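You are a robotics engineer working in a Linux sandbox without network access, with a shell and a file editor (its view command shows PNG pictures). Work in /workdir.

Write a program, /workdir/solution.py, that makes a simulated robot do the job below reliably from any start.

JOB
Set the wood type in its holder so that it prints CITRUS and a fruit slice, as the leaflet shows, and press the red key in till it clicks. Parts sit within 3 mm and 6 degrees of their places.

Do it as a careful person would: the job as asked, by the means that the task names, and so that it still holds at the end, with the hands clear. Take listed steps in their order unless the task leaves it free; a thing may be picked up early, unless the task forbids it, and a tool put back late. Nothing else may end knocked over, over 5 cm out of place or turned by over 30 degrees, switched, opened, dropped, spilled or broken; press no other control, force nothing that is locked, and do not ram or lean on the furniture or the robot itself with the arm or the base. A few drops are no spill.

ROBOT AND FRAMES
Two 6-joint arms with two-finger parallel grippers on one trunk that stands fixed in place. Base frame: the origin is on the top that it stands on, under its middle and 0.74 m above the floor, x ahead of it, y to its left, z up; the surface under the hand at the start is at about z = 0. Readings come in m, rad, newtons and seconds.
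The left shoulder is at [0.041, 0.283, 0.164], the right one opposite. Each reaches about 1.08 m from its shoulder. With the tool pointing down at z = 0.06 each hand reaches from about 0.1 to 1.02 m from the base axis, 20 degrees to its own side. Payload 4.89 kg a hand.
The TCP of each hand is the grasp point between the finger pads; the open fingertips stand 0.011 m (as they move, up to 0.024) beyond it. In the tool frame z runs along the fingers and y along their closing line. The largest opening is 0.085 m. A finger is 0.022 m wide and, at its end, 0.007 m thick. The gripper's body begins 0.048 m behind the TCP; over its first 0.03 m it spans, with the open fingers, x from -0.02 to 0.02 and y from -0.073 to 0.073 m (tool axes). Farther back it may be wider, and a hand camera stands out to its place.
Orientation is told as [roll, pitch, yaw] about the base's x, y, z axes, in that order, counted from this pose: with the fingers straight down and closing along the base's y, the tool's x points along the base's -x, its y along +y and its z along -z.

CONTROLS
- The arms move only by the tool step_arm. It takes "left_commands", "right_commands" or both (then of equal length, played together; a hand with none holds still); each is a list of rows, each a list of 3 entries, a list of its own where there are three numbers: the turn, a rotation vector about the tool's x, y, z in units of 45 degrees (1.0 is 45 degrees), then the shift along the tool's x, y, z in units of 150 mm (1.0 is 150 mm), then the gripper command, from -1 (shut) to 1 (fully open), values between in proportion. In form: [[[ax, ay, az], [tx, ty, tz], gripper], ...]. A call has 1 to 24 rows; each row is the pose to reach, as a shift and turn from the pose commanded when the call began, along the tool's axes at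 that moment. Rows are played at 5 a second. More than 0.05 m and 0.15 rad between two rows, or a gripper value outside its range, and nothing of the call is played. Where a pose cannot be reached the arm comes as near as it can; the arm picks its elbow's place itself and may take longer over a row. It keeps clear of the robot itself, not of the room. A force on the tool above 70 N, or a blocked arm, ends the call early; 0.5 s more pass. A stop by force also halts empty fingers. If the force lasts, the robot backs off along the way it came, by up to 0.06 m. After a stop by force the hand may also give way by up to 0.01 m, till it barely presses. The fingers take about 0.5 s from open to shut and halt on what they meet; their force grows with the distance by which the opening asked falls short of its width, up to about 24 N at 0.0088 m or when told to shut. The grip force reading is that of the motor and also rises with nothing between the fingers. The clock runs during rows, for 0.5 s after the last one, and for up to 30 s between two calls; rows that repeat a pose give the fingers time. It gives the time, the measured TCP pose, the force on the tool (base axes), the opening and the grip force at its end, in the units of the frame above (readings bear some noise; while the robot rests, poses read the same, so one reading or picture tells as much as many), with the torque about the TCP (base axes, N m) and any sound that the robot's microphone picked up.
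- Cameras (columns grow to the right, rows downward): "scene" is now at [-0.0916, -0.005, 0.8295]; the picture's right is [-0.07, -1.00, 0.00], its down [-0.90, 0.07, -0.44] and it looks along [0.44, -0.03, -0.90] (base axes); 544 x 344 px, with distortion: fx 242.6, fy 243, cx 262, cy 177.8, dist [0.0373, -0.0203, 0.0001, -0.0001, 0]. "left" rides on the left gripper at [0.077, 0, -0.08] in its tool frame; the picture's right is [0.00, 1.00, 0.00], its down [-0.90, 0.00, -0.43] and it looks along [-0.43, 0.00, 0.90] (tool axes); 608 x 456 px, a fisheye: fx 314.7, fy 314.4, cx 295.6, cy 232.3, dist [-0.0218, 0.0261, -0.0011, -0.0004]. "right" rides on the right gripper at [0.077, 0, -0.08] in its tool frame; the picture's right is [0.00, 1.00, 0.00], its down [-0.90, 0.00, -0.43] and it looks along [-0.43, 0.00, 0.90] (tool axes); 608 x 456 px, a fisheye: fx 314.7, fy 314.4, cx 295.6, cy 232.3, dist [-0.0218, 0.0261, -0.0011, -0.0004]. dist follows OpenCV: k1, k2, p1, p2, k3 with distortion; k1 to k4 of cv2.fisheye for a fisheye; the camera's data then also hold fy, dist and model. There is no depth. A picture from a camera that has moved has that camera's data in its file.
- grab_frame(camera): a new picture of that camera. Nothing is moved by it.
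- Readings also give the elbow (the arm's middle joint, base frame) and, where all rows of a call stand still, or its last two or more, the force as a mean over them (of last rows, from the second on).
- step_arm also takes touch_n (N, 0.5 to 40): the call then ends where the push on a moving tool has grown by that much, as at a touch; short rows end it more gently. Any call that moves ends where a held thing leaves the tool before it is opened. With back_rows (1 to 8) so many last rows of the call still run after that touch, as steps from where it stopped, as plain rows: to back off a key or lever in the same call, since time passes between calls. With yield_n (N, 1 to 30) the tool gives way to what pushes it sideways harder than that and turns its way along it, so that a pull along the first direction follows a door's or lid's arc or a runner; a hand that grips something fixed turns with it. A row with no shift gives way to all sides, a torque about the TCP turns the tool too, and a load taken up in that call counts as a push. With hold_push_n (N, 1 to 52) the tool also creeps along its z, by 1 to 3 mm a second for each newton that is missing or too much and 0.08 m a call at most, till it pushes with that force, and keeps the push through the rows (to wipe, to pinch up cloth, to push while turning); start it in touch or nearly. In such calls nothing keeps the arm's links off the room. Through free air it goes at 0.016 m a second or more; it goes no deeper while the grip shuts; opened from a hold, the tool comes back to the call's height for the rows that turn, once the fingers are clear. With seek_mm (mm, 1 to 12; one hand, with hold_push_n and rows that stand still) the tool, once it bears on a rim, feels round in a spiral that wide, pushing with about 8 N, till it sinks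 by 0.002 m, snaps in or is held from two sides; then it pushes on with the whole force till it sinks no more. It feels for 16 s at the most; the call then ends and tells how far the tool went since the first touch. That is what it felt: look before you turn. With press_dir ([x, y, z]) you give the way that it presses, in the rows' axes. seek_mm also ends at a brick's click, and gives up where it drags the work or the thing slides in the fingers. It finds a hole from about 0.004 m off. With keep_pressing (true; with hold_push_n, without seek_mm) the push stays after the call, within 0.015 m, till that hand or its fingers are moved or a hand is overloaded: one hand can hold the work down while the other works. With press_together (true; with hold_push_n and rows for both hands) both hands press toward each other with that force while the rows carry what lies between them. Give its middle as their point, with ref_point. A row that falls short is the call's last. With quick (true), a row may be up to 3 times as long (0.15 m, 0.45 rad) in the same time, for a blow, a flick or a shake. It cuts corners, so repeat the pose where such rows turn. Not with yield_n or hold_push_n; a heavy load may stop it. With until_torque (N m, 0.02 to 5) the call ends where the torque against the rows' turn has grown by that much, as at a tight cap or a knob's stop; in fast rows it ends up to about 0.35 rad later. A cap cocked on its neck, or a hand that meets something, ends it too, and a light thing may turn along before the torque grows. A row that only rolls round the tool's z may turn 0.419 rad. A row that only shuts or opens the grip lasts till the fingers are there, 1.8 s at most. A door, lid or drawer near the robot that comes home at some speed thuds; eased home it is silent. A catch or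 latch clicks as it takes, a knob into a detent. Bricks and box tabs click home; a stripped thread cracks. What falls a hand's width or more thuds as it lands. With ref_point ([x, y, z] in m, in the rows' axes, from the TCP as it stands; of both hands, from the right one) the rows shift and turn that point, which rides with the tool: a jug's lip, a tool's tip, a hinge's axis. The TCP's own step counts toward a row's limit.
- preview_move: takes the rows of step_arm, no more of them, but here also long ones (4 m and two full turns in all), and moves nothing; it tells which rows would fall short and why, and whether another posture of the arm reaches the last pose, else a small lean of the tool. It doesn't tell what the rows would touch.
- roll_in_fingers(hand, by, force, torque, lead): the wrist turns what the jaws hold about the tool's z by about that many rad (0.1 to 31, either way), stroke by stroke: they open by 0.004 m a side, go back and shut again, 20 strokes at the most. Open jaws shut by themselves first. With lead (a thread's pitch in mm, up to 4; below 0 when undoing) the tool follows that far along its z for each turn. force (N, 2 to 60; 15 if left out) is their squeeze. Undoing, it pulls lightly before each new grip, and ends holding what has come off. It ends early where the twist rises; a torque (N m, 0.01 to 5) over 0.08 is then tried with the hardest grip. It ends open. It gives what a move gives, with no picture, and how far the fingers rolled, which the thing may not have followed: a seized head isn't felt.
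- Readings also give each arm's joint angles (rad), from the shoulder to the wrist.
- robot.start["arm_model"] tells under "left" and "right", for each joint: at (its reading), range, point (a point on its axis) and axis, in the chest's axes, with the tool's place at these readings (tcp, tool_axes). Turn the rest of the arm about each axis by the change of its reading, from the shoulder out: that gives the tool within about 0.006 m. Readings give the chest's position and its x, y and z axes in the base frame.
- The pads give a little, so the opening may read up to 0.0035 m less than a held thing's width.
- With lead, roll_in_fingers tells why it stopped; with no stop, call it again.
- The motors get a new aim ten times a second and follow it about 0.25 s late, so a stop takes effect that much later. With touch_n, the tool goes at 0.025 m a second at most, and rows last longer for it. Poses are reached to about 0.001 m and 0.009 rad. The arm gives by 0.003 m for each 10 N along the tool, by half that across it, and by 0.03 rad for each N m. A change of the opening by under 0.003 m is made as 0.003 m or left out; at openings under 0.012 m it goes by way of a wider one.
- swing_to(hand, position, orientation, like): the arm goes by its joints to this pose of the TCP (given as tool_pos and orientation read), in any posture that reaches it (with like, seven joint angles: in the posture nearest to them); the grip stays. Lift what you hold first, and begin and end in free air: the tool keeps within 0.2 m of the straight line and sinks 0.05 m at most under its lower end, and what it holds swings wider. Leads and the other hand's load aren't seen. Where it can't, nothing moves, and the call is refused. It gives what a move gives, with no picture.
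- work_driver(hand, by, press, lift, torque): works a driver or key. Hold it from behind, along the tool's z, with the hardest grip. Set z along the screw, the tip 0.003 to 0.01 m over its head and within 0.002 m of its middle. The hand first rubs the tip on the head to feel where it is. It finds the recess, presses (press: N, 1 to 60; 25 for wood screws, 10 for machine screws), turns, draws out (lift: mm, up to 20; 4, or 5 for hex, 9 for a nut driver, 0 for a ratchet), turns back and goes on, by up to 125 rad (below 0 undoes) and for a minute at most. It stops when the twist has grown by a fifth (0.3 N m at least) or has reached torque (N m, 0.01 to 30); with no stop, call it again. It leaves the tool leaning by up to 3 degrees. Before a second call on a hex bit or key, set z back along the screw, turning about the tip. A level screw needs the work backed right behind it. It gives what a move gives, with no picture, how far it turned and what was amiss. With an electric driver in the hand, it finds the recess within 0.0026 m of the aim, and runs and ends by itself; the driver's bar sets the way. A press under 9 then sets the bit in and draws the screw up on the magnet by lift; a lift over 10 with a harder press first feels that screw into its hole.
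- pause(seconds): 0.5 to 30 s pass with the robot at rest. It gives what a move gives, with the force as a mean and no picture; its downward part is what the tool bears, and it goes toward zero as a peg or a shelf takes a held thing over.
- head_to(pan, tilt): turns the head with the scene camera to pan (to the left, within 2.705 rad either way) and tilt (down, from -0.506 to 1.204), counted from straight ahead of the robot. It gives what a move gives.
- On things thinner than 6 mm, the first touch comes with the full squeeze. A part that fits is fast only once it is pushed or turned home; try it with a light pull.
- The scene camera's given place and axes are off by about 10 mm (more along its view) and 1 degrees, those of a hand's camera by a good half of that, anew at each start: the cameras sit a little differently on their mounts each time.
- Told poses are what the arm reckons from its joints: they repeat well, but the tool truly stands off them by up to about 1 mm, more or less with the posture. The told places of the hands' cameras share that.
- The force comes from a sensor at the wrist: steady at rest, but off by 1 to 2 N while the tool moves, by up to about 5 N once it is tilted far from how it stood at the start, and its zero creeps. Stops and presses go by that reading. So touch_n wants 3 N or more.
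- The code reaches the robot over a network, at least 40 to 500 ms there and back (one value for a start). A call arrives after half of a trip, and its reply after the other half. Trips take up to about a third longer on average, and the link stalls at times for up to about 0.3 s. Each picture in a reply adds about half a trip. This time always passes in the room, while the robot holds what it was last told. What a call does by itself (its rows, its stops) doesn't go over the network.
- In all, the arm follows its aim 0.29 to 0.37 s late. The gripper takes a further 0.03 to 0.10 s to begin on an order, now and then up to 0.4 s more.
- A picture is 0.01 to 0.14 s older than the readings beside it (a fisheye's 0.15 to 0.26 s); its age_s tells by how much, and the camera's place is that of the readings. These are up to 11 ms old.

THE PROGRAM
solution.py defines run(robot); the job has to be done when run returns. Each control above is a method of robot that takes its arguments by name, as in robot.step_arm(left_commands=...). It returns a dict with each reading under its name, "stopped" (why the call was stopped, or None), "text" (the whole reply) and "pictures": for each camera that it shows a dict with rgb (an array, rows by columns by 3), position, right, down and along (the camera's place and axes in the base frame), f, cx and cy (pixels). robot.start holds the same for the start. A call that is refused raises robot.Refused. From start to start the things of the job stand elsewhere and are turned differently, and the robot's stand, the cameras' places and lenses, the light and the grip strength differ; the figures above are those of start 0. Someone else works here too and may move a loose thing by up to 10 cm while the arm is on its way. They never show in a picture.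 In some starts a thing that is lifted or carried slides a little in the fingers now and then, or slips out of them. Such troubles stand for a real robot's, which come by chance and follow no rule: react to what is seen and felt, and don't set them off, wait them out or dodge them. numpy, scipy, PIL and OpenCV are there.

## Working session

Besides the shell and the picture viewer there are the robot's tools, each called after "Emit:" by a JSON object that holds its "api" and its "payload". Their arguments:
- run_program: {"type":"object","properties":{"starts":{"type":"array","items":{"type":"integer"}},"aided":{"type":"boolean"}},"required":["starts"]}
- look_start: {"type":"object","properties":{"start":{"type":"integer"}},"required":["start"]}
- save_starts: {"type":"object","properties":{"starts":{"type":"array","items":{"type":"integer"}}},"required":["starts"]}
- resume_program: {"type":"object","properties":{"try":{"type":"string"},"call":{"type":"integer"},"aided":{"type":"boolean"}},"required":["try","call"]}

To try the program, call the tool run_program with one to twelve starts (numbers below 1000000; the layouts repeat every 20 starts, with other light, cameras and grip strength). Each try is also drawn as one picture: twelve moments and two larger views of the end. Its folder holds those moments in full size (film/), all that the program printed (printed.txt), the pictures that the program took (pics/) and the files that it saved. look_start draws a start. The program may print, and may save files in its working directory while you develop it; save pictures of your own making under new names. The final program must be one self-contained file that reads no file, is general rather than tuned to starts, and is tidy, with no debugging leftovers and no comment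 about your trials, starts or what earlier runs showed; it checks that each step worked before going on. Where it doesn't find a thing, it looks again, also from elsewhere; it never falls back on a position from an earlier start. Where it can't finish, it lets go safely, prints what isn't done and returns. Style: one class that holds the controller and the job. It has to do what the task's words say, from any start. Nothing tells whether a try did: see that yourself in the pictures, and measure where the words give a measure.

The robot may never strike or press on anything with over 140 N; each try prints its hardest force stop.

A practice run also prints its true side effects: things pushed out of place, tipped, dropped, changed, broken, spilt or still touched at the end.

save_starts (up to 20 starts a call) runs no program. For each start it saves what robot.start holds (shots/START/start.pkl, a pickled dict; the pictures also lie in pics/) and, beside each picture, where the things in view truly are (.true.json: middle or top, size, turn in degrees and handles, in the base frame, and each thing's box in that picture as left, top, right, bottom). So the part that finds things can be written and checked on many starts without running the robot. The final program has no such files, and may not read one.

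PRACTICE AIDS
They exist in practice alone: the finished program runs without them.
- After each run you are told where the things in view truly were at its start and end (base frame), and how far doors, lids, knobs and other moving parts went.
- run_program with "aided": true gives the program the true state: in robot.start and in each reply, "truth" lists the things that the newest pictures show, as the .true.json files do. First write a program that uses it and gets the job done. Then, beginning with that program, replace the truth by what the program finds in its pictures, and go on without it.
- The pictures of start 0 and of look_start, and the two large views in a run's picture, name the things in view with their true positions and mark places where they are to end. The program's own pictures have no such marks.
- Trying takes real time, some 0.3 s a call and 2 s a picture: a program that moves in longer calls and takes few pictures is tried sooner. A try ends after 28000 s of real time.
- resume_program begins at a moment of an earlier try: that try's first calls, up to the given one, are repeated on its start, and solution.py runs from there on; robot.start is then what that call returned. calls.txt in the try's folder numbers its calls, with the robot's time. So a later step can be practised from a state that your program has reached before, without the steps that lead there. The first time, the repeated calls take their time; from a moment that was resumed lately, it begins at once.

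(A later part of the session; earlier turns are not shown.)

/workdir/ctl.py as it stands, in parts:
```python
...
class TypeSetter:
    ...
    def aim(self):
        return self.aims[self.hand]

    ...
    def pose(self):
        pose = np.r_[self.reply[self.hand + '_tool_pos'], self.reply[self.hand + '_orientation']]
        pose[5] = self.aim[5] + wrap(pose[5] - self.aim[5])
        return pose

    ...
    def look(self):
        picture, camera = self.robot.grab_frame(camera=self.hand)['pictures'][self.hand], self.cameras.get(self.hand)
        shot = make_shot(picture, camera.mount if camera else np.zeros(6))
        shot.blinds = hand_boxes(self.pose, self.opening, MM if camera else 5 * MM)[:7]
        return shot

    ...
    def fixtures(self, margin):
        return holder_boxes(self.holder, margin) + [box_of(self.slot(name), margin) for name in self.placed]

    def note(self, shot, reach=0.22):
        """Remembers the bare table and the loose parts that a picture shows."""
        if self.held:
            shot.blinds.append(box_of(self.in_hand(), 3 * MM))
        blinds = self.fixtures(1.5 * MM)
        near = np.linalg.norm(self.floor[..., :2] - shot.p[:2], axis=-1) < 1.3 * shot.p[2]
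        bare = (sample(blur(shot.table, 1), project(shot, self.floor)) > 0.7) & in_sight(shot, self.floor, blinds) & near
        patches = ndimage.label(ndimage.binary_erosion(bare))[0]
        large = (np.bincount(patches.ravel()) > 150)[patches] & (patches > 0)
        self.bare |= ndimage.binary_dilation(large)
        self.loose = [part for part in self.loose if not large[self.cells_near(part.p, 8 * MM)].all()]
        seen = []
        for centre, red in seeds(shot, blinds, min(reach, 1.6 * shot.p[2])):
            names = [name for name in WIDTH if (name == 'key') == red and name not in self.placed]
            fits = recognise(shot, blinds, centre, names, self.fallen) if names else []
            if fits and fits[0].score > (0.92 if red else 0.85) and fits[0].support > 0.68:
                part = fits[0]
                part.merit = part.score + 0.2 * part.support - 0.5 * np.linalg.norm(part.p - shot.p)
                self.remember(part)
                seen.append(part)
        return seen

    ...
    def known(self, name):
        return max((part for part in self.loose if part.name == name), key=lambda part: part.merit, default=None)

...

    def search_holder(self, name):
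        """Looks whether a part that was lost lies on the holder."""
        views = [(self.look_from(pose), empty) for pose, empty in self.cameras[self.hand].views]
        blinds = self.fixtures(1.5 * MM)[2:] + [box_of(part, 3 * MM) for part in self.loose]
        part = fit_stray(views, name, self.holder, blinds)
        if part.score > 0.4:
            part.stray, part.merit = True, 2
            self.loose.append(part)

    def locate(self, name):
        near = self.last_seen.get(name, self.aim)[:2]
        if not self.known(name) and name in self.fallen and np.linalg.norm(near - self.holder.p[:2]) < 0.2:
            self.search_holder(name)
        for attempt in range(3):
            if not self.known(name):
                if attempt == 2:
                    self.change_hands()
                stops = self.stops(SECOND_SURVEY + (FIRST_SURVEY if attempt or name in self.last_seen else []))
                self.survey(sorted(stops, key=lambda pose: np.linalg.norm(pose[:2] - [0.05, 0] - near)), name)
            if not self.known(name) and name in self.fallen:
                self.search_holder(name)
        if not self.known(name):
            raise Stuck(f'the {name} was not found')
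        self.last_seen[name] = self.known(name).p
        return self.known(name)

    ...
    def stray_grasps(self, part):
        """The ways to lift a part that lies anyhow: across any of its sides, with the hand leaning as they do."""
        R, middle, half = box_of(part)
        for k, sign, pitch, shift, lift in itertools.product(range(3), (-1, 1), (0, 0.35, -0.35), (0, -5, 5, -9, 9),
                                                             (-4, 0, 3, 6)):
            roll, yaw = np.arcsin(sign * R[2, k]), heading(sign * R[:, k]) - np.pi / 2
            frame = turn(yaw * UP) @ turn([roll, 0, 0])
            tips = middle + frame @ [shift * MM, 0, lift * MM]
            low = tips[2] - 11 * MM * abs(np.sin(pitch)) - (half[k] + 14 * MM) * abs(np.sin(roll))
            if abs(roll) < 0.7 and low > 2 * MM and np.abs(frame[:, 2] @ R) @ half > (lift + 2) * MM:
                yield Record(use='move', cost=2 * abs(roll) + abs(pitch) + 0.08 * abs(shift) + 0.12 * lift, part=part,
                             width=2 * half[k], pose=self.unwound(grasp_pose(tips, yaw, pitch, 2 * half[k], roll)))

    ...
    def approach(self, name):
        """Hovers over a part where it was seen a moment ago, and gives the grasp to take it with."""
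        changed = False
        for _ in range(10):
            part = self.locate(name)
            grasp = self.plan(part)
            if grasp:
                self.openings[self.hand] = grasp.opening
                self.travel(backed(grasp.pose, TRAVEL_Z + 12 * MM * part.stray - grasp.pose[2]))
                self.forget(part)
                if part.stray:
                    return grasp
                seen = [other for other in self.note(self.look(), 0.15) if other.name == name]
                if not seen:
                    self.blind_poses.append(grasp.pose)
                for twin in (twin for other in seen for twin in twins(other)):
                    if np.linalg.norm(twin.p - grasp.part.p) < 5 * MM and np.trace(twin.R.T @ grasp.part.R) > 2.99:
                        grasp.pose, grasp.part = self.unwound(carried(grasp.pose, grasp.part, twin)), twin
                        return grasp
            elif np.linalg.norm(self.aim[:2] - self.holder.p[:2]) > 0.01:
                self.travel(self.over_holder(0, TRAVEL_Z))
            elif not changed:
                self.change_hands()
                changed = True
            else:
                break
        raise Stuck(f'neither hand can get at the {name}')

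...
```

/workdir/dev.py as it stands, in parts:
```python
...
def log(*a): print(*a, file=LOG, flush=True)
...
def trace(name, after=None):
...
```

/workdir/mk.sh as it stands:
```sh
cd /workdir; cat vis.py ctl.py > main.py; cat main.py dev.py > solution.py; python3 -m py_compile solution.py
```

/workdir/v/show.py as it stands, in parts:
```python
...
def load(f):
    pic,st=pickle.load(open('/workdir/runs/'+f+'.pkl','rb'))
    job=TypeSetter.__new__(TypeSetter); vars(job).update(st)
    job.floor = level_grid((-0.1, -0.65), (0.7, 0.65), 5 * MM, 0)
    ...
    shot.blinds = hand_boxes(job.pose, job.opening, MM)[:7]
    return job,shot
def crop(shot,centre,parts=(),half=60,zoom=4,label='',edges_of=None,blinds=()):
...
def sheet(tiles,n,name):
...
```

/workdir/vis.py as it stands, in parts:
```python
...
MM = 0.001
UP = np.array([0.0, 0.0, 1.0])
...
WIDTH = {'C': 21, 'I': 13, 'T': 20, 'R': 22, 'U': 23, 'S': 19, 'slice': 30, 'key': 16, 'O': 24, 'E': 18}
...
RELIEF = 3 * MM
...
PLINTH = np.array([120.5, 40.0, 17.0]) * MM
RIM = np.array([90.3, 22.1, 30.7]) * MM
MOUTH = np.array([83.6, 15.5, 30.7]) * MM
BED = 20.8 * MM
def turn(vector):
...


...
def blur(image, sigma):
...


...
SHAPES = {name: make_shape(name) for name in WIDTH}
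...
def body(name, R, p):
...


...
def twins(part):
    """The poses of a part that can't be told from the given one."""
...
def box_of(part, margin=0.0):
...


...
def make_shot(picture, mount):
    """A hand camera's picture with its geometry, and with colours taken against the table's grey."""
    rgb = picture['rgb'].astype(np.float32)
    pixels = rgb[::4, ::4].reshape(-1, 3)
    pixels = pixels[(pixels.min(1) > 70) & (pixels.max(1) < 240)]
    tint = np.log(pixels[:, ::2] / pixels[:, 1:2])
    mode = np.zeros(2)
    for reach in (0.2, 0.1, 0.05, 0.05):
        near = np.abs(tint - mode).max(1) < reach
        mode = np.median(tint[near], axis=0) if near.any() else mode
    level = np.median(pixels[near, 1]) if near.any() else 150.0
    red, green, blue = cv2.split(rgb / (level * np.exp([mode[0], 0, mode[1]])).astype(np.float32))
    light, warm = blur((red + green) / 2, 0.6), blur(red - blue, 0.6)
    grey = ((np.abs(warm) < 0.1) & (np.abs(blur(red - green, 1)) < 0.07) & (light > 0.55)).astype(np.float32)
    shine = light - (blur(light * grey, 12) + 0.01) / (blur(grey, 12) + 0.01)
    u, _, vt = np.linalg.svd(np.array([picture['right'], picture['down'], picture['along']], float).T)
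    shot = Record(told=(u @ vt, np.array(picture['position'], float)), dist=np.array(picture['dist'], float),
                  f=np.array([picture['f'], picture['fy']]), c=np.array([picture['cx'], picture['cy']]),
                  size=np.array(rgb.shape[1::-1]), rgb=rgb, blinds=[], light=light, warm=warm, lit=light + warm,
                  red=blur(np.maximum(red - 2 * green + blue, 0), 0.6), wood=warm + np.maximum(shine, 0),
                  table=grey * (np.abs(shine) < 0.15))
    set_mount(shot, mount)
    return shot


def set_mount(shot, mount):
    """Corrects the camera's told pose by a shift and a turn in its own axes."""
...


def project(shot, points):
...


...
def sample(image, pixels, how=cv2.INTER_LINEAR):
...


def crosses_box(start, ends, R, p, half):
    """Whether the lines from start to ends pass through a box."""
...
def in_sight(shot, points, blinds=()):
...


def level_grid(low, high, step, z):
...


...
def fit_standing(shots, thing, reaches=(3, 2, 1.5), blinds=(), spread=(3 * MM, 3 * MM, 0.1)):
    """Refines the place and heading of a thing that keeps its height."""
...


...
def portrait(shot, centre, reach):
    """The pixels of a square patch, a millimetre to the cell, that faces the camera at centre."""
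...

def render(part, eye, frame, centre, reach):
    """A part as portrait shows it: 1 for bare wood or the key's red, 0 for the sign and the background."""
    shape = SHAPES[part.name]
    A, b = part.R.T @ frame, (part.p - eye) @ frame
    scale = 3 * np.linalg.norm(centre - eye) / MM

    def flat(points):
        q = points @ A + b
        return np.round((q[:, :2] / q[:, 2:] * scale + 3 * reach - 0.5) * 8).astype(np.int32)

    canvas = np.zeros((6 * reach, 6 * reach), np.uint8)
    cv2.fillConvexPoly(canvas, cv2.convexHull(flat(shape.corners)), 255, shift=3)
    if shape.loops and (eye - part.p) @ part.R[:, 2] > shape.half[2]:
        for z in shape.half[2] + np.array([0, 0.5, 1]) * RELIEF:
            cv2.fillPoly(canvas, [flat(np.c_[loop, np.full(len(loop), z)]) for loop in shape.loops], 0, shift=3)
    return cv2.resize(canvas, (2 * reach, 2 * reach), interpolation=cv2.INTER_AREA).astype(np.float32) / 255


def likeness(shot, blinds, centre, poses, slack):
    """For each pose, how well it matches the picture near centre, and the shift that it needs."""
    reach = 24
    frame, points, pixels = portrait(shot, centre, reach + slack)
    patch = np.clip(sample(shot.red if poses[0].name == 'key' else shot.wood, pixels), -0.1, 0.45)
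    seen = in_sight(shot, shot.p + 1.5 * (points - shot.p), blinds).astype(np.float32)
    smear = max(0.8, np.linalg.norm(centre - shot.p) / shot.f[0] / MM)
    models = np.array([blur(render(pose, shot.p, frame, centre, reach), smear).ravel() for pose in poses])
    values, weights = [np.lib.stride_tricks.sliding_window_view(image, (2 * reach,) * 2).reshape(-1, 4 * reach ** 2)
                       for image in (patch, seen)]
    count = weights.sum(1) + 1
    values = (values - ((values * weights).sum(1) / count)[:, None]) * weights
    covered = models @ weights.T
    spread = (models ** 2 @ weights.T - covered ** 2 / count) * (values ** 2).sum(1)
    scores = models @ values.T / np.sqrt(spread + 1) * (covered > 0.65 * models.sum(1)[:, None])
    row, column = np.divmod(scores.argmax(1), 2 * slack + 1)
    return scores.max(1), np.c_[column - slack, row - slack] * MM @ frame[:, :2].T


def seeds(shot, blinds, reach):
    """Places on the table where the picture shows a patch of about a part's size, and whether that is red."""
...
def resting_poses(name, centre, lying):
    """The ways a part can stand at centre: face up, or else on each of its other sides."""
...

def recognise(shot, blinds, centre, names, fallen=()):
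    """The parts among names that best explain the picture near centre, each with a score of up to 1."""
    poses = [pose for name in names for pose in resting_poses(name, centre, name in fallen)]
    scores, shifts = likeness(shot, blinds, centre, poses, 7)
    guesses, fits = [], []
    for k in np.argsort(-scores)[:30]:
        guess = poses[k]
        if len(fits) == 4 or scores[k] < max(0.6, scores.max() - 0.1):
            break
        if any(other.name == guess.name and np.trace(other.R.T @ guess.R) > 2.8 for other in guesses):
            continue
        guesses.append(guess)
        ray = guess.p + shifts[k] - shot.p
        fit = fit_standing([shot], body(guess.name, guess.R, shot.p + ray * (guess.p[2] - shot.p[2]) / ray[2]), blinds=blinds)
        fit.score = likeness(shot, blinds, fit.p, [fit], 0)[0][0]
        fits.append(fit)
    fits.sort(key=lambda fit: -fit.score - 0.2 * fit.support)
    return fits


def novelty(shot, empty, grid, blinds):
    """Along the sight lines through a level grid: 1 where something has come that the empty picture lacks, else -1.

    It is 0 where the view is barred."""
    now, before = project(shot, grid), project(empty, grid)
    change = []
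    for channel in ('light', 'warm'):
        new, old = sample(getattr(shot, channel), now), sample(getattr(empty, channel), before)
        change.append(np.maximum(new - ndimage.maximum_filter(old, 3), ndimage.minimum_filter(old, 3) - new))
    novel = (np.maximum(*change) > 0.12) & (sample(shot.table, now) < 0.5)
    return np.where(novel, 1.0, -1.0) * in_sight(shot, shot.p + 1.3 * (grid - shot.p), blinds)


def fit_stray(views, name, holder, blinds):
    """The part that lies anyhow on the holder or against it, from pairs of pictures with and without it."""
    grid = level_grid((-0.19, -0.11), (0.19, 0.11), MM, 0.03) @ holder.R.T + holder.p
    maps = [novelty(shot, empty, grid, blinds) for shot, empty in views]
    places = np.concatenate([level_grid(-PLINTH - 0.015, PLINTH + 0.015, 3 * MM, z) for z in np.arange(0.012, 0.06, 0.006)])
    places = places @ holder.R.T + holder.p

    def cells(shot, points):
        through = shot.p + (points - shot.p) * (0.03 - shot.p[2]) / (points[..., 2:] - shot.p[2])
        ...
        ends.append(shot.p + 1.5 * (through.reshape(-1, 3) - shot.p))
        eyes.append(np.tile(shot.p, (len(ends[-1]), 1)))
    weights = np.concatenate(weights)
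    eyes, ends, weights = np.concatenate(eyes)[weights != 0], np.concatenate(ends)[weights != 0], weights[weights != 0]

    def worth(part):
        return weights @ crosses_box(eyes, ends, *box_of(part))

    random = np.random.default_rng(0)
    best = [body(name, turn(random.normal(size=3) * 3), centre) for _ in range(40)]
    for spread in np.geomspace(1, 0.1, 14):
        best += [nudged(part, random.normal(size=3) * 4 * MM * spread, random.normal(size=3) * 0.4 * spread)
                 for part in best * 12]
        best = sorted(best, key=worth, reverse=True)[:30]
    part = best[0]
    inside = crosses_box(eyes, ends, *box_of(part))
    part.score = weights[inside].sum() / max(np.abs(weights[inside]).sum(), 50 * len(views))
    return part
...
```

View /workdir/v/a.png

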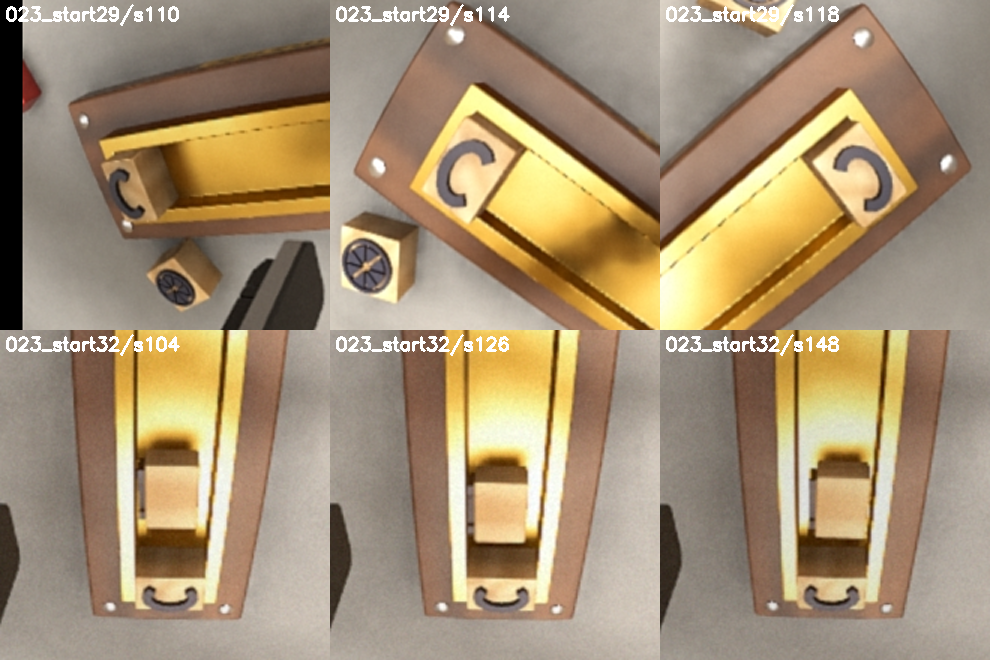

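```bash
cd /workdir/v; cat > a2.py <<'E'
from show import *
for n,c in (('083',(0.3617,0.0056,0.015)),('119',(0.3595,0.0205,0.015)),('140',(0.3595,0.0205,0.015))):
    job,shot=load('023_start38/s'+n)
    bl=job.fixtures(1.5*MM)
    for centre,red in seeds(shot,bl,0.15):
        print(n,np.round(centre*1000))
        for f in recognise(shot,bl,centre,[k for k in WIDTH if k!='key'],{'C'}): print('   ',f.name,np.round(f.p*1000,1),np.round(Rotation.from_matrix(f.R).as_euler('xyz')*57.3),round(float(f.score),2),round(f.support,2))
    u,v=project(shot,np.array(c)).astype(int)
    np.set_printoptions(linewidth=200,precision=2,suppress=True)
    print(shot.light[v-45:v+45:5,u]); print(shot.warm[v-45:v+45:5,u])
print(shot.light[v,u-28:u-12]); print(shot.warm[v,u-28:u-12])
E
python3 a2.py; cd ..; grep -h -B1 "held thing left" runs/0{1,2}*/log.txt | cut -c1-200 | head -30
```

```text
083 [385.   6.  16.]
    I [392.    3.5  10. ] [0. 0. 0.] 0.79 0.2
    I [392.1   5.9  10. ] [  0.   0. 173.] 0.8 0.13
    O [396.5   5.8  10. ] [ 0.  0. 89.] 0.79 0.15
    R [396.8   5.9  10. ] [  0.   0. -92.] 0.77 0.06
[0.67 0.57 0.43 0.15 0.3  0.45 0.55 0.55 0.54 0.14 0.32 0.71 1.31 1.31 1.34 1.38 1.35 1.02]
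[ 0.01  0.    0.   -0.01  0.08  0.28  0.27  0.26  0.21 -0.02 -0.    0.43  0.57  0.56  0.51  0.44  0.33 -0.  ]
119 [360.  44.  16.]
    O [359.9  57.8  10. ] [ 0.  0. -2.] 0.81 0.11
    R [363.1  58.3  10. ] [  0.   0. 172.] 0.8 0.13
    R [360.5  58.3  10. ] [0. 0. 1.] 0.79 0.09
    I [362.1  49.9  10. ] [ 0.  0. 90.] 0.78 0.14
119 [478. -30.  16.]
[0.63 0.48 0.35 0.14 0.16 0.38 0.47 0.45 0.44 0.18 0.44 0.54 1.47 1.49 1.49 1.5  1.46 1.12]
[ 0.02  0.03  0.01 -0.    0.11  0.25  0.26  0.26  0.22  0.03 -0.01  0.38  0.36  0.35  0.32  0.3   0.24 -0.01]
140 [362.  20.  16.]
    C [359.5  20.5  15. ] [90.  0. 90.] 0.97 0.83
    C [359.5  20.5  15. ] [-90.   0. -90.] 0.97 0.83
    C [359.5  20.6  15. ] [  90.    0. -180.] 0.97 0.85
    C [359.5  20.7  15. ] [90.  0.  0.] 0.96 0.81
[0.83 0.83 0.79 0.69 0.58 0.65 0.61 0.73 1.19 1.32 1.21 1.14 1.06 1.05 1.07 0.99 0.78 0.81]
[0.02 0.03 0.02 0.02 0.28 0.32 0.37 0.38 0.45 0.53 0.57 0.58 0.6  0.61 0.58 0.35 0.03 0.04]
[0.59 0.6  0.57 0.48 0.34 0.23 0.22 0.41 0.78 1.09 1.24 1.27 1.28 1.27 1.27 1.27]
[0.04 0.04 0.04 0.03 0.03 0.04 0.09 0.2  0.32 0.44 0.51 0.54 0.54 0.54 0.53 0.53]
      #174 t265.2 r n3 [407.8, -95.1, 34.7] [-0.1, 0.2, 17.4] o30.1 F[-0.3, 0.4, 0.6] T[-0.03, -0.04, 0.01]   
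      #175 t266.6 r n6 [407.7, -95.4, 88.5] [-0.1, 0.2, 17.4] o0.0 F[-0.6, 0.2, -0.9] T[-0.01, -0.07, 0.0]  stopped in row 5 (right hand): the held thing left the tool 
--
> insert S
      #144 t243.3 r n24 [296.8, 3.9, 87.7] [0.1, 0.1, 35.5] o0.0 F[-0.2, 0.5, -0.2] T[-0.06, -0.03, 0.02]  stopped in row 16 (right hand): the held thing left the tool 
--
> insert slice
      #208 t351.0 r n24 [278.4, 34.6, 88.1] [0.1, 0.0, -39.2] o0.0 F[0.1, 0.6, -0.9] T[-0.09, 0.02, 0.0]  stopped in row 16 (right hand): the held thing left the tool 
--
> insert T
      #84 t157.4 r n14 [321.7, -140.1, 87.8] [-0.2, -0.1, 113.8] o0.0 F[0.5, -0.3, -0.3] T[0.04, 0.05, 0.01]  stopped in row 9 (right hand): the held thing left the tool 
--
> insert T
      #97 t183.0 r n18 [286.6, -165.4, 87.5] [0.2, -0.1, -89.1] o0.0 F[0.5, -0.1, -0.4] T[0.04, 0.03, 0.0]  stopped in row 16 (right hand): the held thing left the tool 
--
< pick_up True  cpu0.0
      #47 t78.1 r n11 [223.0, 216.6, 89.0] [0.2, -0.2, -3.1] o0.0 F[-0.3, 0.6, 0.0] T[-0.11, -0.04, 0.0]  stopped in row 3 (right hand): the held thing left the tool 
```

```bash
cd /workdir; cp main.py old_main.py; python3 - <<'E'
import re
s=open('vis.py').read()
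old=s[s.index('def render(part'):s.index('def likeness(')]
new='''def render(part, eye, frame, centre, reach):
    """A part as portrait shows it: 1 for bare wood or the key's red, 0 for the background, and less for the sign."""
    shape = SHAPES[part.name]
    A, b = part.R.T @ frame, (part.p - eye) @ frame
    scale = 3 * np.linalg.norm(centre - eye) / MM

    def flat(points):
        q = points @ A + b
        return np.round((q[:, :2] / q[:, 2:] * scale + 3 * reach - 0.5) * 8).astype(np.int32)

    canvas = np.full((6 * reach, 6 * reach), 100, np.uint8)
    box = [cv2.convexHull(flat(shape.corners))]
    cv2.fillPoly(canvas, box, 200, shift=3)
    ink, layers = (85, 3) if part.R[2, 2] > 0.9 else (0, 9)
    for z in shape.half[2] + np.linspace(0, RELIEF, layers) if shape.loops else ():
        cv2.fillPoly(canvas, [flat(np.c_[loop, np.full(len(loop), z)]) for loop in shape.loops], ink, shift=3)
    if (eye - part.p) @ part.R[:, 2] < shape.half[2]:
        cv2.fillPoly(canvas, box, 200, shift=3)
    return cv2.resize(canvas, (2 * reach, 2 * reach), interpolation=cv2.INTER_AREA).astype(np.float32) / 100 - 1


'''
s=s.replace(old,new)
s=s.replace("""    patch = np.clip(sample(shot.red if poses[0].name == 'key' else shot.wood, pixels), -0.1, 0.45)
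""","""    patch = np.clip(sample(shot.red if poses[0].name == 'key' else shot.wood, pixels), -0.1, 0.45)
    patch -= np.clip(2 * (0.45 - sample(shot.lit, pixels)), 0, 0.4)
""")
open('vis.py','w').write(s)
E
sh mk.sh; cd v; python3 a2.py | grep -v "^\["; cat > reg.py <<'E'
from show import *
import old_main, glob, random
files=sorted(glob.glob('/workdir/runs/021_*/s*.pkl')); random.seed(1); random.shuffle(files)
rows=[]
for f in files[:int(sys.argv[1])]:
    job,shot=load(f[len('/workdir/runs/'):-4])
    if job.holder is None or job.held: continue
    bl=job.fixtures(1.5*MM)
    for centre,red in seeds(shot,bl,min(0.2,1.6*shot.p[2])):
        names=[n for n in WIDTH if (n=='key')==red and n not in job.placed]
        if not names: continue
        a=old_main.recognise(shot,bl,centre,names); b=recognise(shot,bl,centre,names,set(names[:1]) if len(sys.argv)>2 else ())
        ok=lambda x: bool(x) and x[0].score>(0.92 if red else 0.85) and x[0].support>0.68
        if ok(a) and ok(b) and a[0].name==b[0].name and max(np.trace(t.R.T@b[0].R) for t in twins(a[0]))>2.99: rows.append((a[0].name,a[0].score,b[0].score))
        elif ok(a) or ok(b): print(f[-20:],np.round(centre*1000),[(x[0].name,round(float(x[0].score),2),round(x[0].support,2),round(x[0].R[2,2])) if x else None for x in (a,b)])
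for n in WIDTH:
    r=np.array([x[1:] for x in rows if x[0]==n])
    if len(r): print(n,len(r),np.percentile(r,[0,10,50],axis=0).round(2).T.tolist())
E
time python3 reg.py 250
```

```text
083 [385.   6.  16.]
    I [392.    3.5  10. ] [0. 0. 0.] 0.74 0.2
    I [392.1   5.9  10. ] [  0.   0. 173.] 0.74 0.13
    E [394.1   6.7  10. ] [   0.    0. -179.] 0.73 0.18
    E [394.2   3.5  10. ] [0. 0. 0.] 0.72 0.14
119 [360.  44.  16.]
    R [362.1  55.6  10. ] [  0.   0. -90.] 0.77 0.19
    I [362.  52.  10.] [ 0.  0. 90.] 0.76 0.17
    E [362.1  53.8  10. ] [  0.   0. -90.] 0.75 0.19
    R [362.  55.  10.] [ 0.  0. 90.] 0.75 0.14
119 [478. -30.  16.]
140 [362.  20.  16.]
    C [359.5  20.5  15. ] [90.  0. 90.] 0.96 0.83
    C [359.5  20.5  15. ] [-90.   0. -90.] 0.96 0.83
    C [359.5  20.7  15. ] [90.  0.  0.] 0.93 0.86
    C [359.5  20.7  15. ] [-90.   0. 180.] 0.93 0.84
021_start29/s016.pkl [286.  -6.  16.] [('slice', 0.86, np.float64(0.79), 1), ('slice', 0.83, np.float64(0.79), 1)]
021_start34/s058.pkl [214. -72.  16.] [('I', 0.92, np.float64(0.85), 1), ('I', 0.84, np.float64(0.85), 1)]
021_start29/s145.pkl [293.  -6.  16.] [('slice', 0.89, np.float64(0.96), 1), ('slice', 0.81, np.float64(0.96), 1)]
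021_start40/s199.pkl [313. 158.  16.] [('E', 0.9, np.float64(0.75), 1), ('O', 0.86, np.float64(0.93), 1)]
021_start36/s104.pkl [ 403. -233.   16.] [('key', 0.99, np.float64(0.74), 1), ('key', 0.97, np.float64(0.81), 0)]
C 16 [[0.92, 0.95, 0.96], [0.92, 0.93, 0.95]]
I 23 [[0.9, 0.93, 0.95], [0.89, 0.92, 0.93]]
T 35 [[0.9, 0.92, 0.96], [0.88, 0.91, 0.94]]
R 49 [[0.89, 0.92, 0.94], [0.87, 0.9, 0.93]]
U 42 [[0.88, 0.92, 0.95], [0.87, 0.9, 0.93]]
S 49 [[0.89, 0.92, 0.95], [0.87, 0.9, 0.94]]
slice 34 [[0.88, 0.91, 0.94], [0.86, 0.88, 0.91]]
key 56 [[0.94, 0.95, 0.97], [0.94, 0.96, 0.97]]
O 28 [[0.88, 0.93, 0.96], [0.87, 0.9, 0.94]]
E 12 [[0.9, 0.91, 0.95], [0.9, 0.9, 0.93]]
real	1m51.758s
user	3m4.643s
sys	0m0.617s
```

```bash
cd /workdir/v; cat > a3.py <<'E'
from show import *
tiles=[]
for n,c,yaw in (('083',(0.3615,0.0057,0.015),-90),('140',(0.3595,0.0206,0.015),0),('135',(0.3595,0.0206,0.015),0),('164',(0.3595,0.0206,0.015),0)):
    job,shot=load('023_start38/s'+n); c=np.array(c)
    part=body('C',Rotation.from_euler('xyz',[90,0,yaw],degrees=True).as_matrix(),c)
    frame,points,pixels=portrait(shot,c,24)
    patch=np.clip(sample(shot.wood,pixels),-.1,.45)-np.clip(2*(0.45-sample(shot.lit,pixels)),0,0.4)
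    m=blur(render(part,shot.p,frame,c,24),0.8)
    print(likeness(shot,[],c,[part],0)[0],likeness(shot,[],c,[part],3))
    for im in (patch/0.45,m): tiles.append(cv2.resize(np.repeat(np.clip(im*127+127,0,255).astype(np.uint8)[...,None],3,2),(240,240),interpolation=cv2.INTER_NEAREST))
sheet(tiles,4,'a')
E
python3 a3.py
```

```text
[0.9388021] (array([0.9388023], dtype=float32), array([[0., 0., 0.]]))
[0.93924886] (array([0.9421223], dtype=float32), array([[ 8.99573857e-04, -1.10805615e-05,  4.36628100e-04]]))
[0.90235776] (array([0.9023578], dtype=float32), array([[0., 0., 0.]]))
[0.9857429] (array([0.9865972], dtype=float32), array([[-1.02191113e-05, -9.03042875e-04,  4.29428849e-04]]))
```

View /workdir/v/a.png

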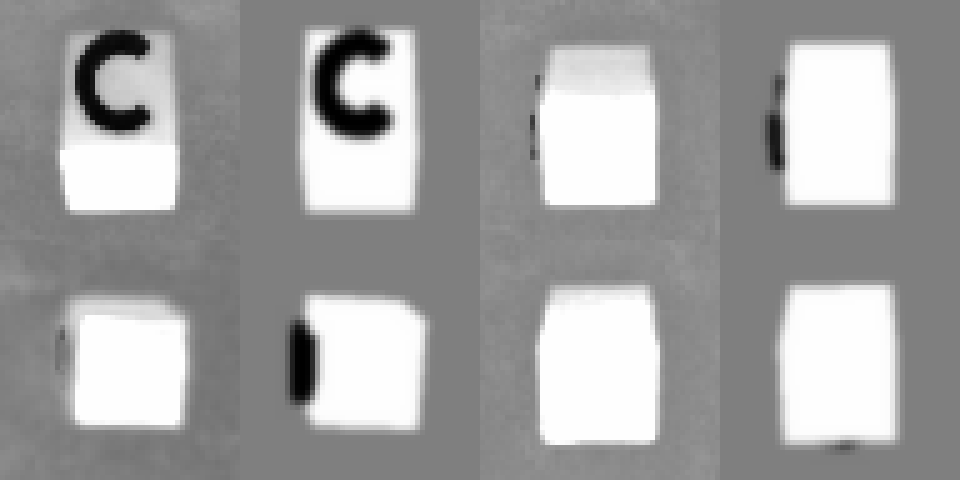

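```bash
cd /workdir; python3 - <<'E'
s=open('vis.py').read(); o=open('old_main.py').read()
s=s.replace(s[s.index('def render(part'):s.index('def likeness(')],o[o.index('def render(part'):o.index('def likeness(')])
s=s.replace("""    patch -= np.clip(2 * (0.45 - sample(shot.lit, pixels)), 0, 0.4)
""","")
old=s[s.index('def recognise('):s.index('def novelty(')]
new='''def inkiness(shot, blinds, part):
    """From -1 to 1: whether the picture is dark where the sign of a block that lies on its side stands out."""
    shape = SHAPES[part.name]
    if not shape.loops or abs(part.R[2, 2]) > 0.9:
        return 0
    points = np.c_[shape.points, np.full(len(shape.points), shape.half[2] + 0.7 * RELIEF)] @ part.R.T + part.p
    seen = in_sight(shot, points, [*blinds, (part.R, part.p, shape.half + 0.7 * MM)])
    dark = np.clip(2 - 4 * sample(shot.light, project(shot, points[None]))[0], -1, 1)
    return (dark @ seen - 1) / (seen.sum() + 10)


def recognise(shot, blinds, centre, names, fallen=()):
    """The part among names that best explains the picture near centre, with a score of up to 1."""
    poses = [pose for name in names for pose in resting_poses(name, centre, name in fallen)]
    scores, shifts = likeness(shot, blinds, centre, poses, 7)
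    guesses, fits = [], []
    for k in np.argsort(-scores):
        guess = poses[k]
        if len(fits) >= (4 if guess.R[2, 2] > 0.9 else 14) or scores[k] < max(0.6, scores.max() - 0.1):
            break
        if any(other.name == guess.name and np.trace(other.R.T @ guess.R) > 2.8 for other in guesses):
            continue
        guesses.append(guess)
        ray = guess.p + shifts[k] - shot.p
        fit = fit_standing([shot], body(guess.name, guess.R, shot.p + ray * (guess.p[2] - shot.p[2]) / ray[2]), blinds=blinds)
        fit.score = likeness(shot, blinds, fit.p, [fit], 0)[0][0]
        fits.append(fit)
    return max(fits, key=lambda fit: fit.score + 0.2 * fit.support + 0.15 * inkiness(shot, blinds, fit), default=None)


'''
s=s.replace(old,new)
s=s.replace('''def fit_stray(views, name, holder, blinds):''','''def lattice(box, count):
    R, p, half = box
    return np.array(list(itertools.product(np.linspace(-1, 1, count), repeat=3))) * half @ R.T + p


def ground(points, holder, row):
    """The height of the table, the holder or its row of blocks under each point."""
    def over(R, p, half):
        return (np.abs((points - p) @ R)[:, :2] < half[:2]).all(1)

    boxes = row + [(holder.R, holder.p, size) for size in (np.r_[MOUTH[:2], BED], RIM, PLINTH)]
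    return np.select([over(*box) for box in boxes], [p[2] + half[2] for _, p, half in boxes], 0)


def fit_stray(views, name, holder, row, blinds):''')
s=s.replace('''    def worth(part):
        return weights @ crosses_box(eyes, ends, *box_of(part))
''','''    def worth(part):
        points = hull @ part.R.T + part.p
        gap = (points[:, 2] - ground(points, holder, row)).min() - MM
        return weights @ crosses_box(eyes, ends, *box_of(part)) - 15 * abs(gap) / MM
''')
s=s.replace('''    random = np.random.default_rng(0)
''','''    hull, random = lattice(box_of(body(name, np.eye(3), 0 * UP), -MM), 6), np.random.default_rng(0)
''')
open('vis.py','w').write(s)

c=open('ctl.py').read()
c=c.replace('''    def note(self, shot, reach=0.22):
        """Remembers the bare table and the loose parts that a picture shows."""''','''    def note(self, shot, reach=0.22, expected=None):
        """Remembers the bare table and the loose parts that a picture shows."""''')
c=c.replace('''        for centre, red in seeds(shot, blinds, min(reach, 1.6 * shot.p[2])):
            names = [name for name in WIDTH if (name == 'key') == red and name not in self.placed]
            fits = recognise(shot, blinds, centre, names, self.fallen) if names else []
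            if fits and fits[0].score > (0.92 if red else 0.85) and fits[0].support > 0.68:
                part = fits[0]
                part.merit''','''        places = seeds(shot, blinds, min(reach, 1.6 * shot.p[2]))
        for centre, red in ([(expected.p, expected.name == 'key')] if expected else []) + places:
            names = [name for name in WIDTH if (name == 'key') == red and name not in self.placed]
            if not names or any(np.linalg.norm(part.p - centre) < 15 * MM for part in seen):
                continue
            part = recognise(shot, blinds, centre, names, self.fallen)
            if part and part.score > (0.92 if red else 0.85) and part.support > 0.68:
                part.merit''')
c=c.replace("self.note(self.look(), 0.15) if other.name == name]","self.note(self.look(), 0.15, part) if other.name == name]")
c=c.replace('''    def search_holder(self, name):''','''    def search_holder(self, name, least):''')
c=c.replace('''        part = fit_stray(views, name, self.holder, blinds)
        if part.score > 0.4:''','''        part = fit_stray(views, name, self.holder, self.fixtures(0)[2:], blinds)
        if part.score > least:''')
c=c.replace('''< 0.2:
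            self.search_holder(name)''','''< 0.2:
            self.search_holder(name, 0.6)''')
c=c.replace('''            if not self.known(name) and name in self.fallen:
                self.search_holder(name)''','''            if not self.known(name) and name in self.fallen:
                self.search_holder(name, 0.35)''')
c=c.replace('''(0, -5, 5, -9, 9),
                                                             (-4, 0, 3, 6)):''','''(0, -5, 5, -9, 9),
                                                             (-4, 0, 2, 3.5, 5, 7)):''')
open('ctl.py','w').write(c)
E
sh mk.sh; cd v; cat > a2.py <<'E'
from show import *
import re
def test(run,first,name):
    for f in sorted(__import__('glob').glob('/workdir/runs/%s/s*.pkl'%run)):
        n=int(f[-7:-4])
        if n<first: continue
        job,shot=load('%s/s%03d'%(run,n))
        if job.held or job.pose[2]>0.095 and job.pose[2]<0.11: continue
        exp=body(name,np.eye(3),job.last_seen[name]) if name in job.last_seen else None
        job.loose=[]
        out=[p for p in job.note(shot,0.15,exp) if p.name==name or p.R[2,2]<0.9 and p.name!='key']
        print(n,np.round(job.pose[3:]*57.3),[(p.name,np.round(p.p*1000).tolist(),'face',np.round(p.R[:,2],1).tolist(),'head',round(p.R[2,1]),round(float(p.score),2),round(float(p.support),2),round(float(inkiness(shot,[],p)),2)) for p in out])
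test('023_start38',79,'C')
E
python3 a2.py
```

```text
79 [-0.  0. 91.] [('C', [362.0, 6.0, 15.0], 'face', [-1.0, -0.0, 0.0], 'head', 1, 0.98, 1.0, 0.44)]
83 [  0. -35.   1.] [('C', [361.0, 6.0, 15.0], 'face', [-1.0, -0.0, 0.0], 'head', 1, 0.94, 0.84, 0.75)]
99 [-0.  0. -0.] [('C', [361.0, 6.0, 15.0], 'face', [-1.0, 0.0, 0.0], 'head', 1, 0.98, 0.98, 0.01)]
104 [ 0.  0. -2.] [('C', [361.0, 6.0, 15.0], 'face', [-1.0, -0.0, 0.0], 'head', 1, 0.97, 0.93, 0.6)]
119 [  0. -35.  90.] [('C', [360.0, 21.0, 15.0], 'face', [-0.0, -1.0, 0.0], 'head', 1, 0.95, 0.95, 0.71)]
135 [-0.  0.  0.] [('C', [359.0, 21.0, 15.0], 'face', [-0.0, -1.0, 0.0], 'head', 1, 0.98, 0.88, 0.13)]
140 [-0.  0. -1.] [('C', [359.0, 21.0, 15.0], 'face', [-0.0, -1.0, 0.0], 'head', -1, 0.97, 0.81, 0.49)]
144 [-0.  0. -0.] [('C', [359.0, 21.0, 15.0], 'face', [-0.0, -1.0, 0.0], 'head', -1, 0.97, 0.87, 0.33)]
148 [-0.  0. -0.] [('C', [359.0, 21.0, 15.0], 'face', [0.0, -1.0, 0.0], 'head', -1, 0.97, 0.86, 0.4)]
152 [-0.  0. -0.] [('C', [359.0, 21.0, 15.0], 'face', [-0.0, -1.0, 0.0], 'head', -1, 0.97, 0.87, 0.33)]
156 [-0.  0. -0.] [('C', [359.0, 21.0, 15.0], 'face', [-0.0, -1.0, 0.0], 'head', -1, 0.97, 0.83, 0.47)]
160 [ -0. -35. -90.] [('C', [360.0, 21.0, 15.0], 'face', [-0.0, -1.0, 0.0], 'head', 1, 0.98, 0.91, -0.1)]
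164 [  0.   0. -90.] [('C', [360.0, 21.0, 15.0], 'face', [-0.0, -1.0, 0.0], 'head', -1, 0.98, 0.93, -0.1)]
168 [  0.   0. -90.] [('C', [360.0, 21.0, 15.0], 'face', [-0.0, -1.0, 0.0], 'head', -1, 0.98, 0.88, -0.1)]
172 [  0.   0. -90.] [('C', [359.0, 21.0, 15.0], 'face', [-0.0, -1.0, 0.0], 'head', -1, 0.98, 0.89, -0.1)]
```

```bash
cd /workdir/v; cat > st.py <<'E'
from show import *
import re,glob,time
tiles=[]
def cases(pattern):
  for d in sorted(glob.glob('/workdir/runs/'+pattern)):
    run=d.split('/')[-1]; lines=open(d+'/log.txt').read().split('\n')
    for i,l in enumerate(lines):
        if l.startswith('> search_holder'):
            looks=[m.split()[3] for m in lines[i:i+20] if m.startswith('< look')][:6]
            old=[m for m in lines[i:i+20] if 'stray' in m][:1]
            yield run,l.split()[2],looks,old
def boxlines(t,shot,part,c,half,zoom):
    R,p,h=box_of(part); x0,y0=(project(shot,c)).astype(int)-half
    cs=np.array(list(itertools.product((-1,1),repeat=3)))
    px=(project(shot,cs*h@R.T+p)-[x0,y0]+0.5)*zoom
    for a in range(8):
        for b in range(a):
            if np.abs(cs[a]-cs[b]).sum()==2: cv2.line(t,tuple(px[a].astype(int).tolist()),tuple(px[b].astype(int).tolist()),(0,255,0),1)
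for run,name,looks,old in cases(sys.argv[1]):
    if not old or float(old[0].split('sc')[-1])<0.2: continue
    shots=[load(run+'/'+n) for n in looks]; job=shots[0][0]
    empt=[load(run+'/s%03d'%n)[1] for _,n in job.cameras[job.hand].views]
    for e in empt: set_mount(e,job.cameras[job.hand].mount)
    views=[(s,e) for (_,s),e in zip(shots,empt)]
    blinds=job.fixtures(1.5*MM)[2:]+[box_of(p,3*MM) for p in job.loose]
    t=time.time(); part=fit_stray(views,name,job.holder,job.fixtures(0)[2:],blinds)
    print(run,name,old[0].strip()[8:],'->',np.round(part.p*1000,1),np.round(part.R[2],2),round(part.score,2),round(time.time()-t,1))
    for k in (2,3):
        tl=crop(views[k][0],part.p,half=55,zoom=1.5,label=run[-2:]+name); boxlines(tl,views[k][0],part,part.p,55,1.5); tiles.append(tl)
sheet(tiles,6,'a')
E
python3 st.py '023_*'
```

```text
023_start29 C [231.1, -1.0, 31.1]/[-74.3, 6.3, -6.7] sc0.75 -> [231.7  -1.   36.6] [-1.   -0.01  0.03] 0.69 5.9
023_start29 I [222.8, 10.3, 16.2]/[113.2, -4.7, -84.4] sc0.43 -> [220.3   5.9  46.2] [-0.03  0.01  1.  ] -0.04 5.1
023_start32 I [225.3, 29.9, 29.5]/[-18.8, 66.8, -19.6] sc0.92 -> [224.8  29.8  30.2] [-0.97 -0.08  0.24] 0.92 5.9
023_start32 I [227.5, 24.6, 28.0]/[127.0, 76.1, -54.2] sc0.90 -> [227.1  23.6  29.3] [ 0.99 -0.1  -0.06] 0.9 5.7
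023_start32 I [230.2, 26.2, 28.1]/[59.9, 83.9, -121.9] sc0.94 -> [230.2  26.1  28.4] [ 1.   -0.08  0.04] 0.95 5.9
023_start38 C [282.7, -85.9, 32.7]/[-92.1, -39.9, 58.5] sc0.88 -> [282.  -86.4  35.2] [-0.93  0.35  0.11] 0.85 5.7
023_start39 I [260.1, -2.6, 30.6]/[-11.5, 73.1, -12.9] sc0.88 -> [263.   -2.8  30.9] [ 0.96 -0.02 -0.26] 0.88 5.8
023_start39 T [282.3, 18.0, 39.6]/[-169.0, 12.1, 122.3] sc0.68 -> [283.5  17.4  39.4] [-1.   -0.01 -0.01] 0.65 5.7
023_start39 R [262.2, -11.4, 16.0]/[7.8, -25.1, -11.9] sc0.29 -> [258.9 -18.3  46.8] [-1.    0.08 -0.05] -0.03 4.8
023_start39 U [268.4, 71.8, 26.1]/[-13.8, -4.3, -6.6] sc0.84 -> [269.5  72.8  28.5] [-1.    0.   -0.03] 0.8 6.0
023_start39 S [266.0, 82.3, 31.6]/[50.4, 11.0, 43.1] sc0.85 -> [268.3  82.5  35.1] [-0.94 -0.23  0.24] 0.77 6.1
```

View /workdir/v/a.png

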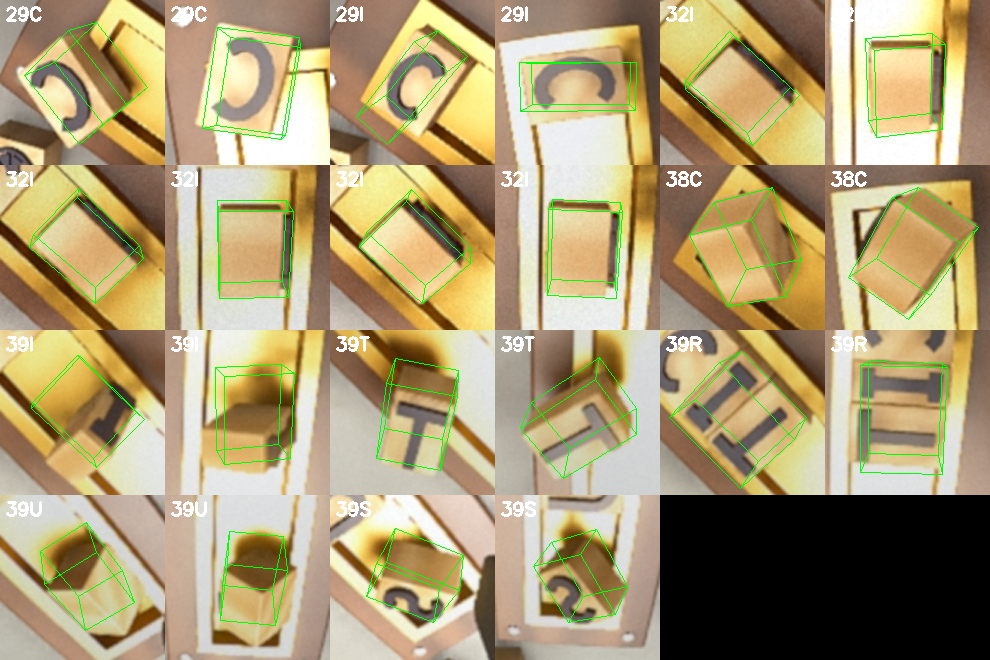

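```bash
cd /workdir; python3 - <<'E'
s=open('vis.py').read()
s=s.replace("""                  table=grey * (np.abs(shine) < 0.15))""","""                  table=grey * (np.abs(shine) < 0.15), brass=blur(2 * green - red - blue, 0.6) - 0.2 * warm)""")
s=s.replace("""    novel = (np.maximum(*change) > 0.12) & (sample(shot.table, now) < 0.5)
""","""    shaded = (sample(shot.brass, now) > 0.01) & (sample(shot.light, now) < sample(empty.light, before))
    novel = (np.maximum(*change) > 0.12) & (sample(shot.table, now) < 0.5) & ~shaded
""")
open('vis.py','w').write(s)
E
sh mk.sh; cd v; cat >> st.py <<'E'
E
sed -i 's/tiles.append(tl)$/tiles.append(tl)/' st.py; python3 - <<'E'
s=open('st.py').read()
s=s.replace("if not old or float(old[0].split('sc')[-1])<0.2: continue","if not old or float(old[0].split('sc')[-1])<0.5: continue")
s=s.replace("sheet(tiles,6,'a')","""    sh,em=views[3]; g=level_grid(part.p-0.033,part.p+0.033,0.4*MM,part.p[2]); g2=(g-part.p)@turn(job.aim[5]*0*UP).T+part.p
    nv=novelty(sh,em,g2[::1,::1],blinds); im=sample(sh.rgb.astype(np.float32),project(sh,g2)); im[nv>0]=im[nv>0]*0.5+[0,0,127]
    tiles.append(cv2.resize(im.astype(np.uint8),(165,165)))
sheet(tiles,6,'a')""")
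open('st.py','w').write(s)
E
python3 st.py '023_*'
```

```text
023_start29 C [231.1, -1.0, 31.1]/[-74.3, 6.3, -6.7] sc0.75 -> [231.8  -1.3  39.6] [ 0.01 -0.    1.  ] 0.65 5.6
023_start32 I [225.3, 29.9, 29.5]/[-18.8, 66.8, -19.6] sc0.92 -> [225.6  29.5  31. ] [-0.11 -0.    0.99] 0.61 6.0
023_start32 I [227.5, 24.6, 28.0]/[127.0, 76.1, -54.2] sc0.90 -> [227.   24.1  28.9] [-0.99  0.01 -0.15] 0.49 5.7
023_start32 I [230.2, 26.2, 28.1]/[59.9, 83.9, -121.9] sc0.94 -> [226.9  25.9  31.9] [0.   0.09 1.  ] 0.64 5.8
023_start38 C [282.7, -85.9, 32.7]/[-92.1, -39.9, 58.5] sc0.88 -> [280.9 -85.6  38.3] [-0.08  0.3  -0.95] 0.69 6.0
023_start39 I [260.1, -2.6, 30.6]/[-11.5, 73.1, -12.9] sc0.88 -> [260.    1.   38.3] [-0.11 -0.97 -0.2 ] 0.68 6.0
023_start39 T [282.3, 18.0, 39.6]/[-169.0, 12.1, 122.3] sc0.68 -> [283.8  19.1  41.4] [-0.03 -0.01 -1.  ] 0.52 5.6
023_start39 U [268.4, 71.8, 26.1]/[-13.8, -4.3, -6.6] sc0.84 -> [267.1  72.5  25.8] [0.58 0.81 0.08] -0.04 6.2
023_start39 S [266.0, 82.3, 31.6]/[50.4, 11.0, 43.1] sc0.85 -> [265.7  83.   36.1] [-0.01  0.44  0.9 ] 0.56 6.1
```

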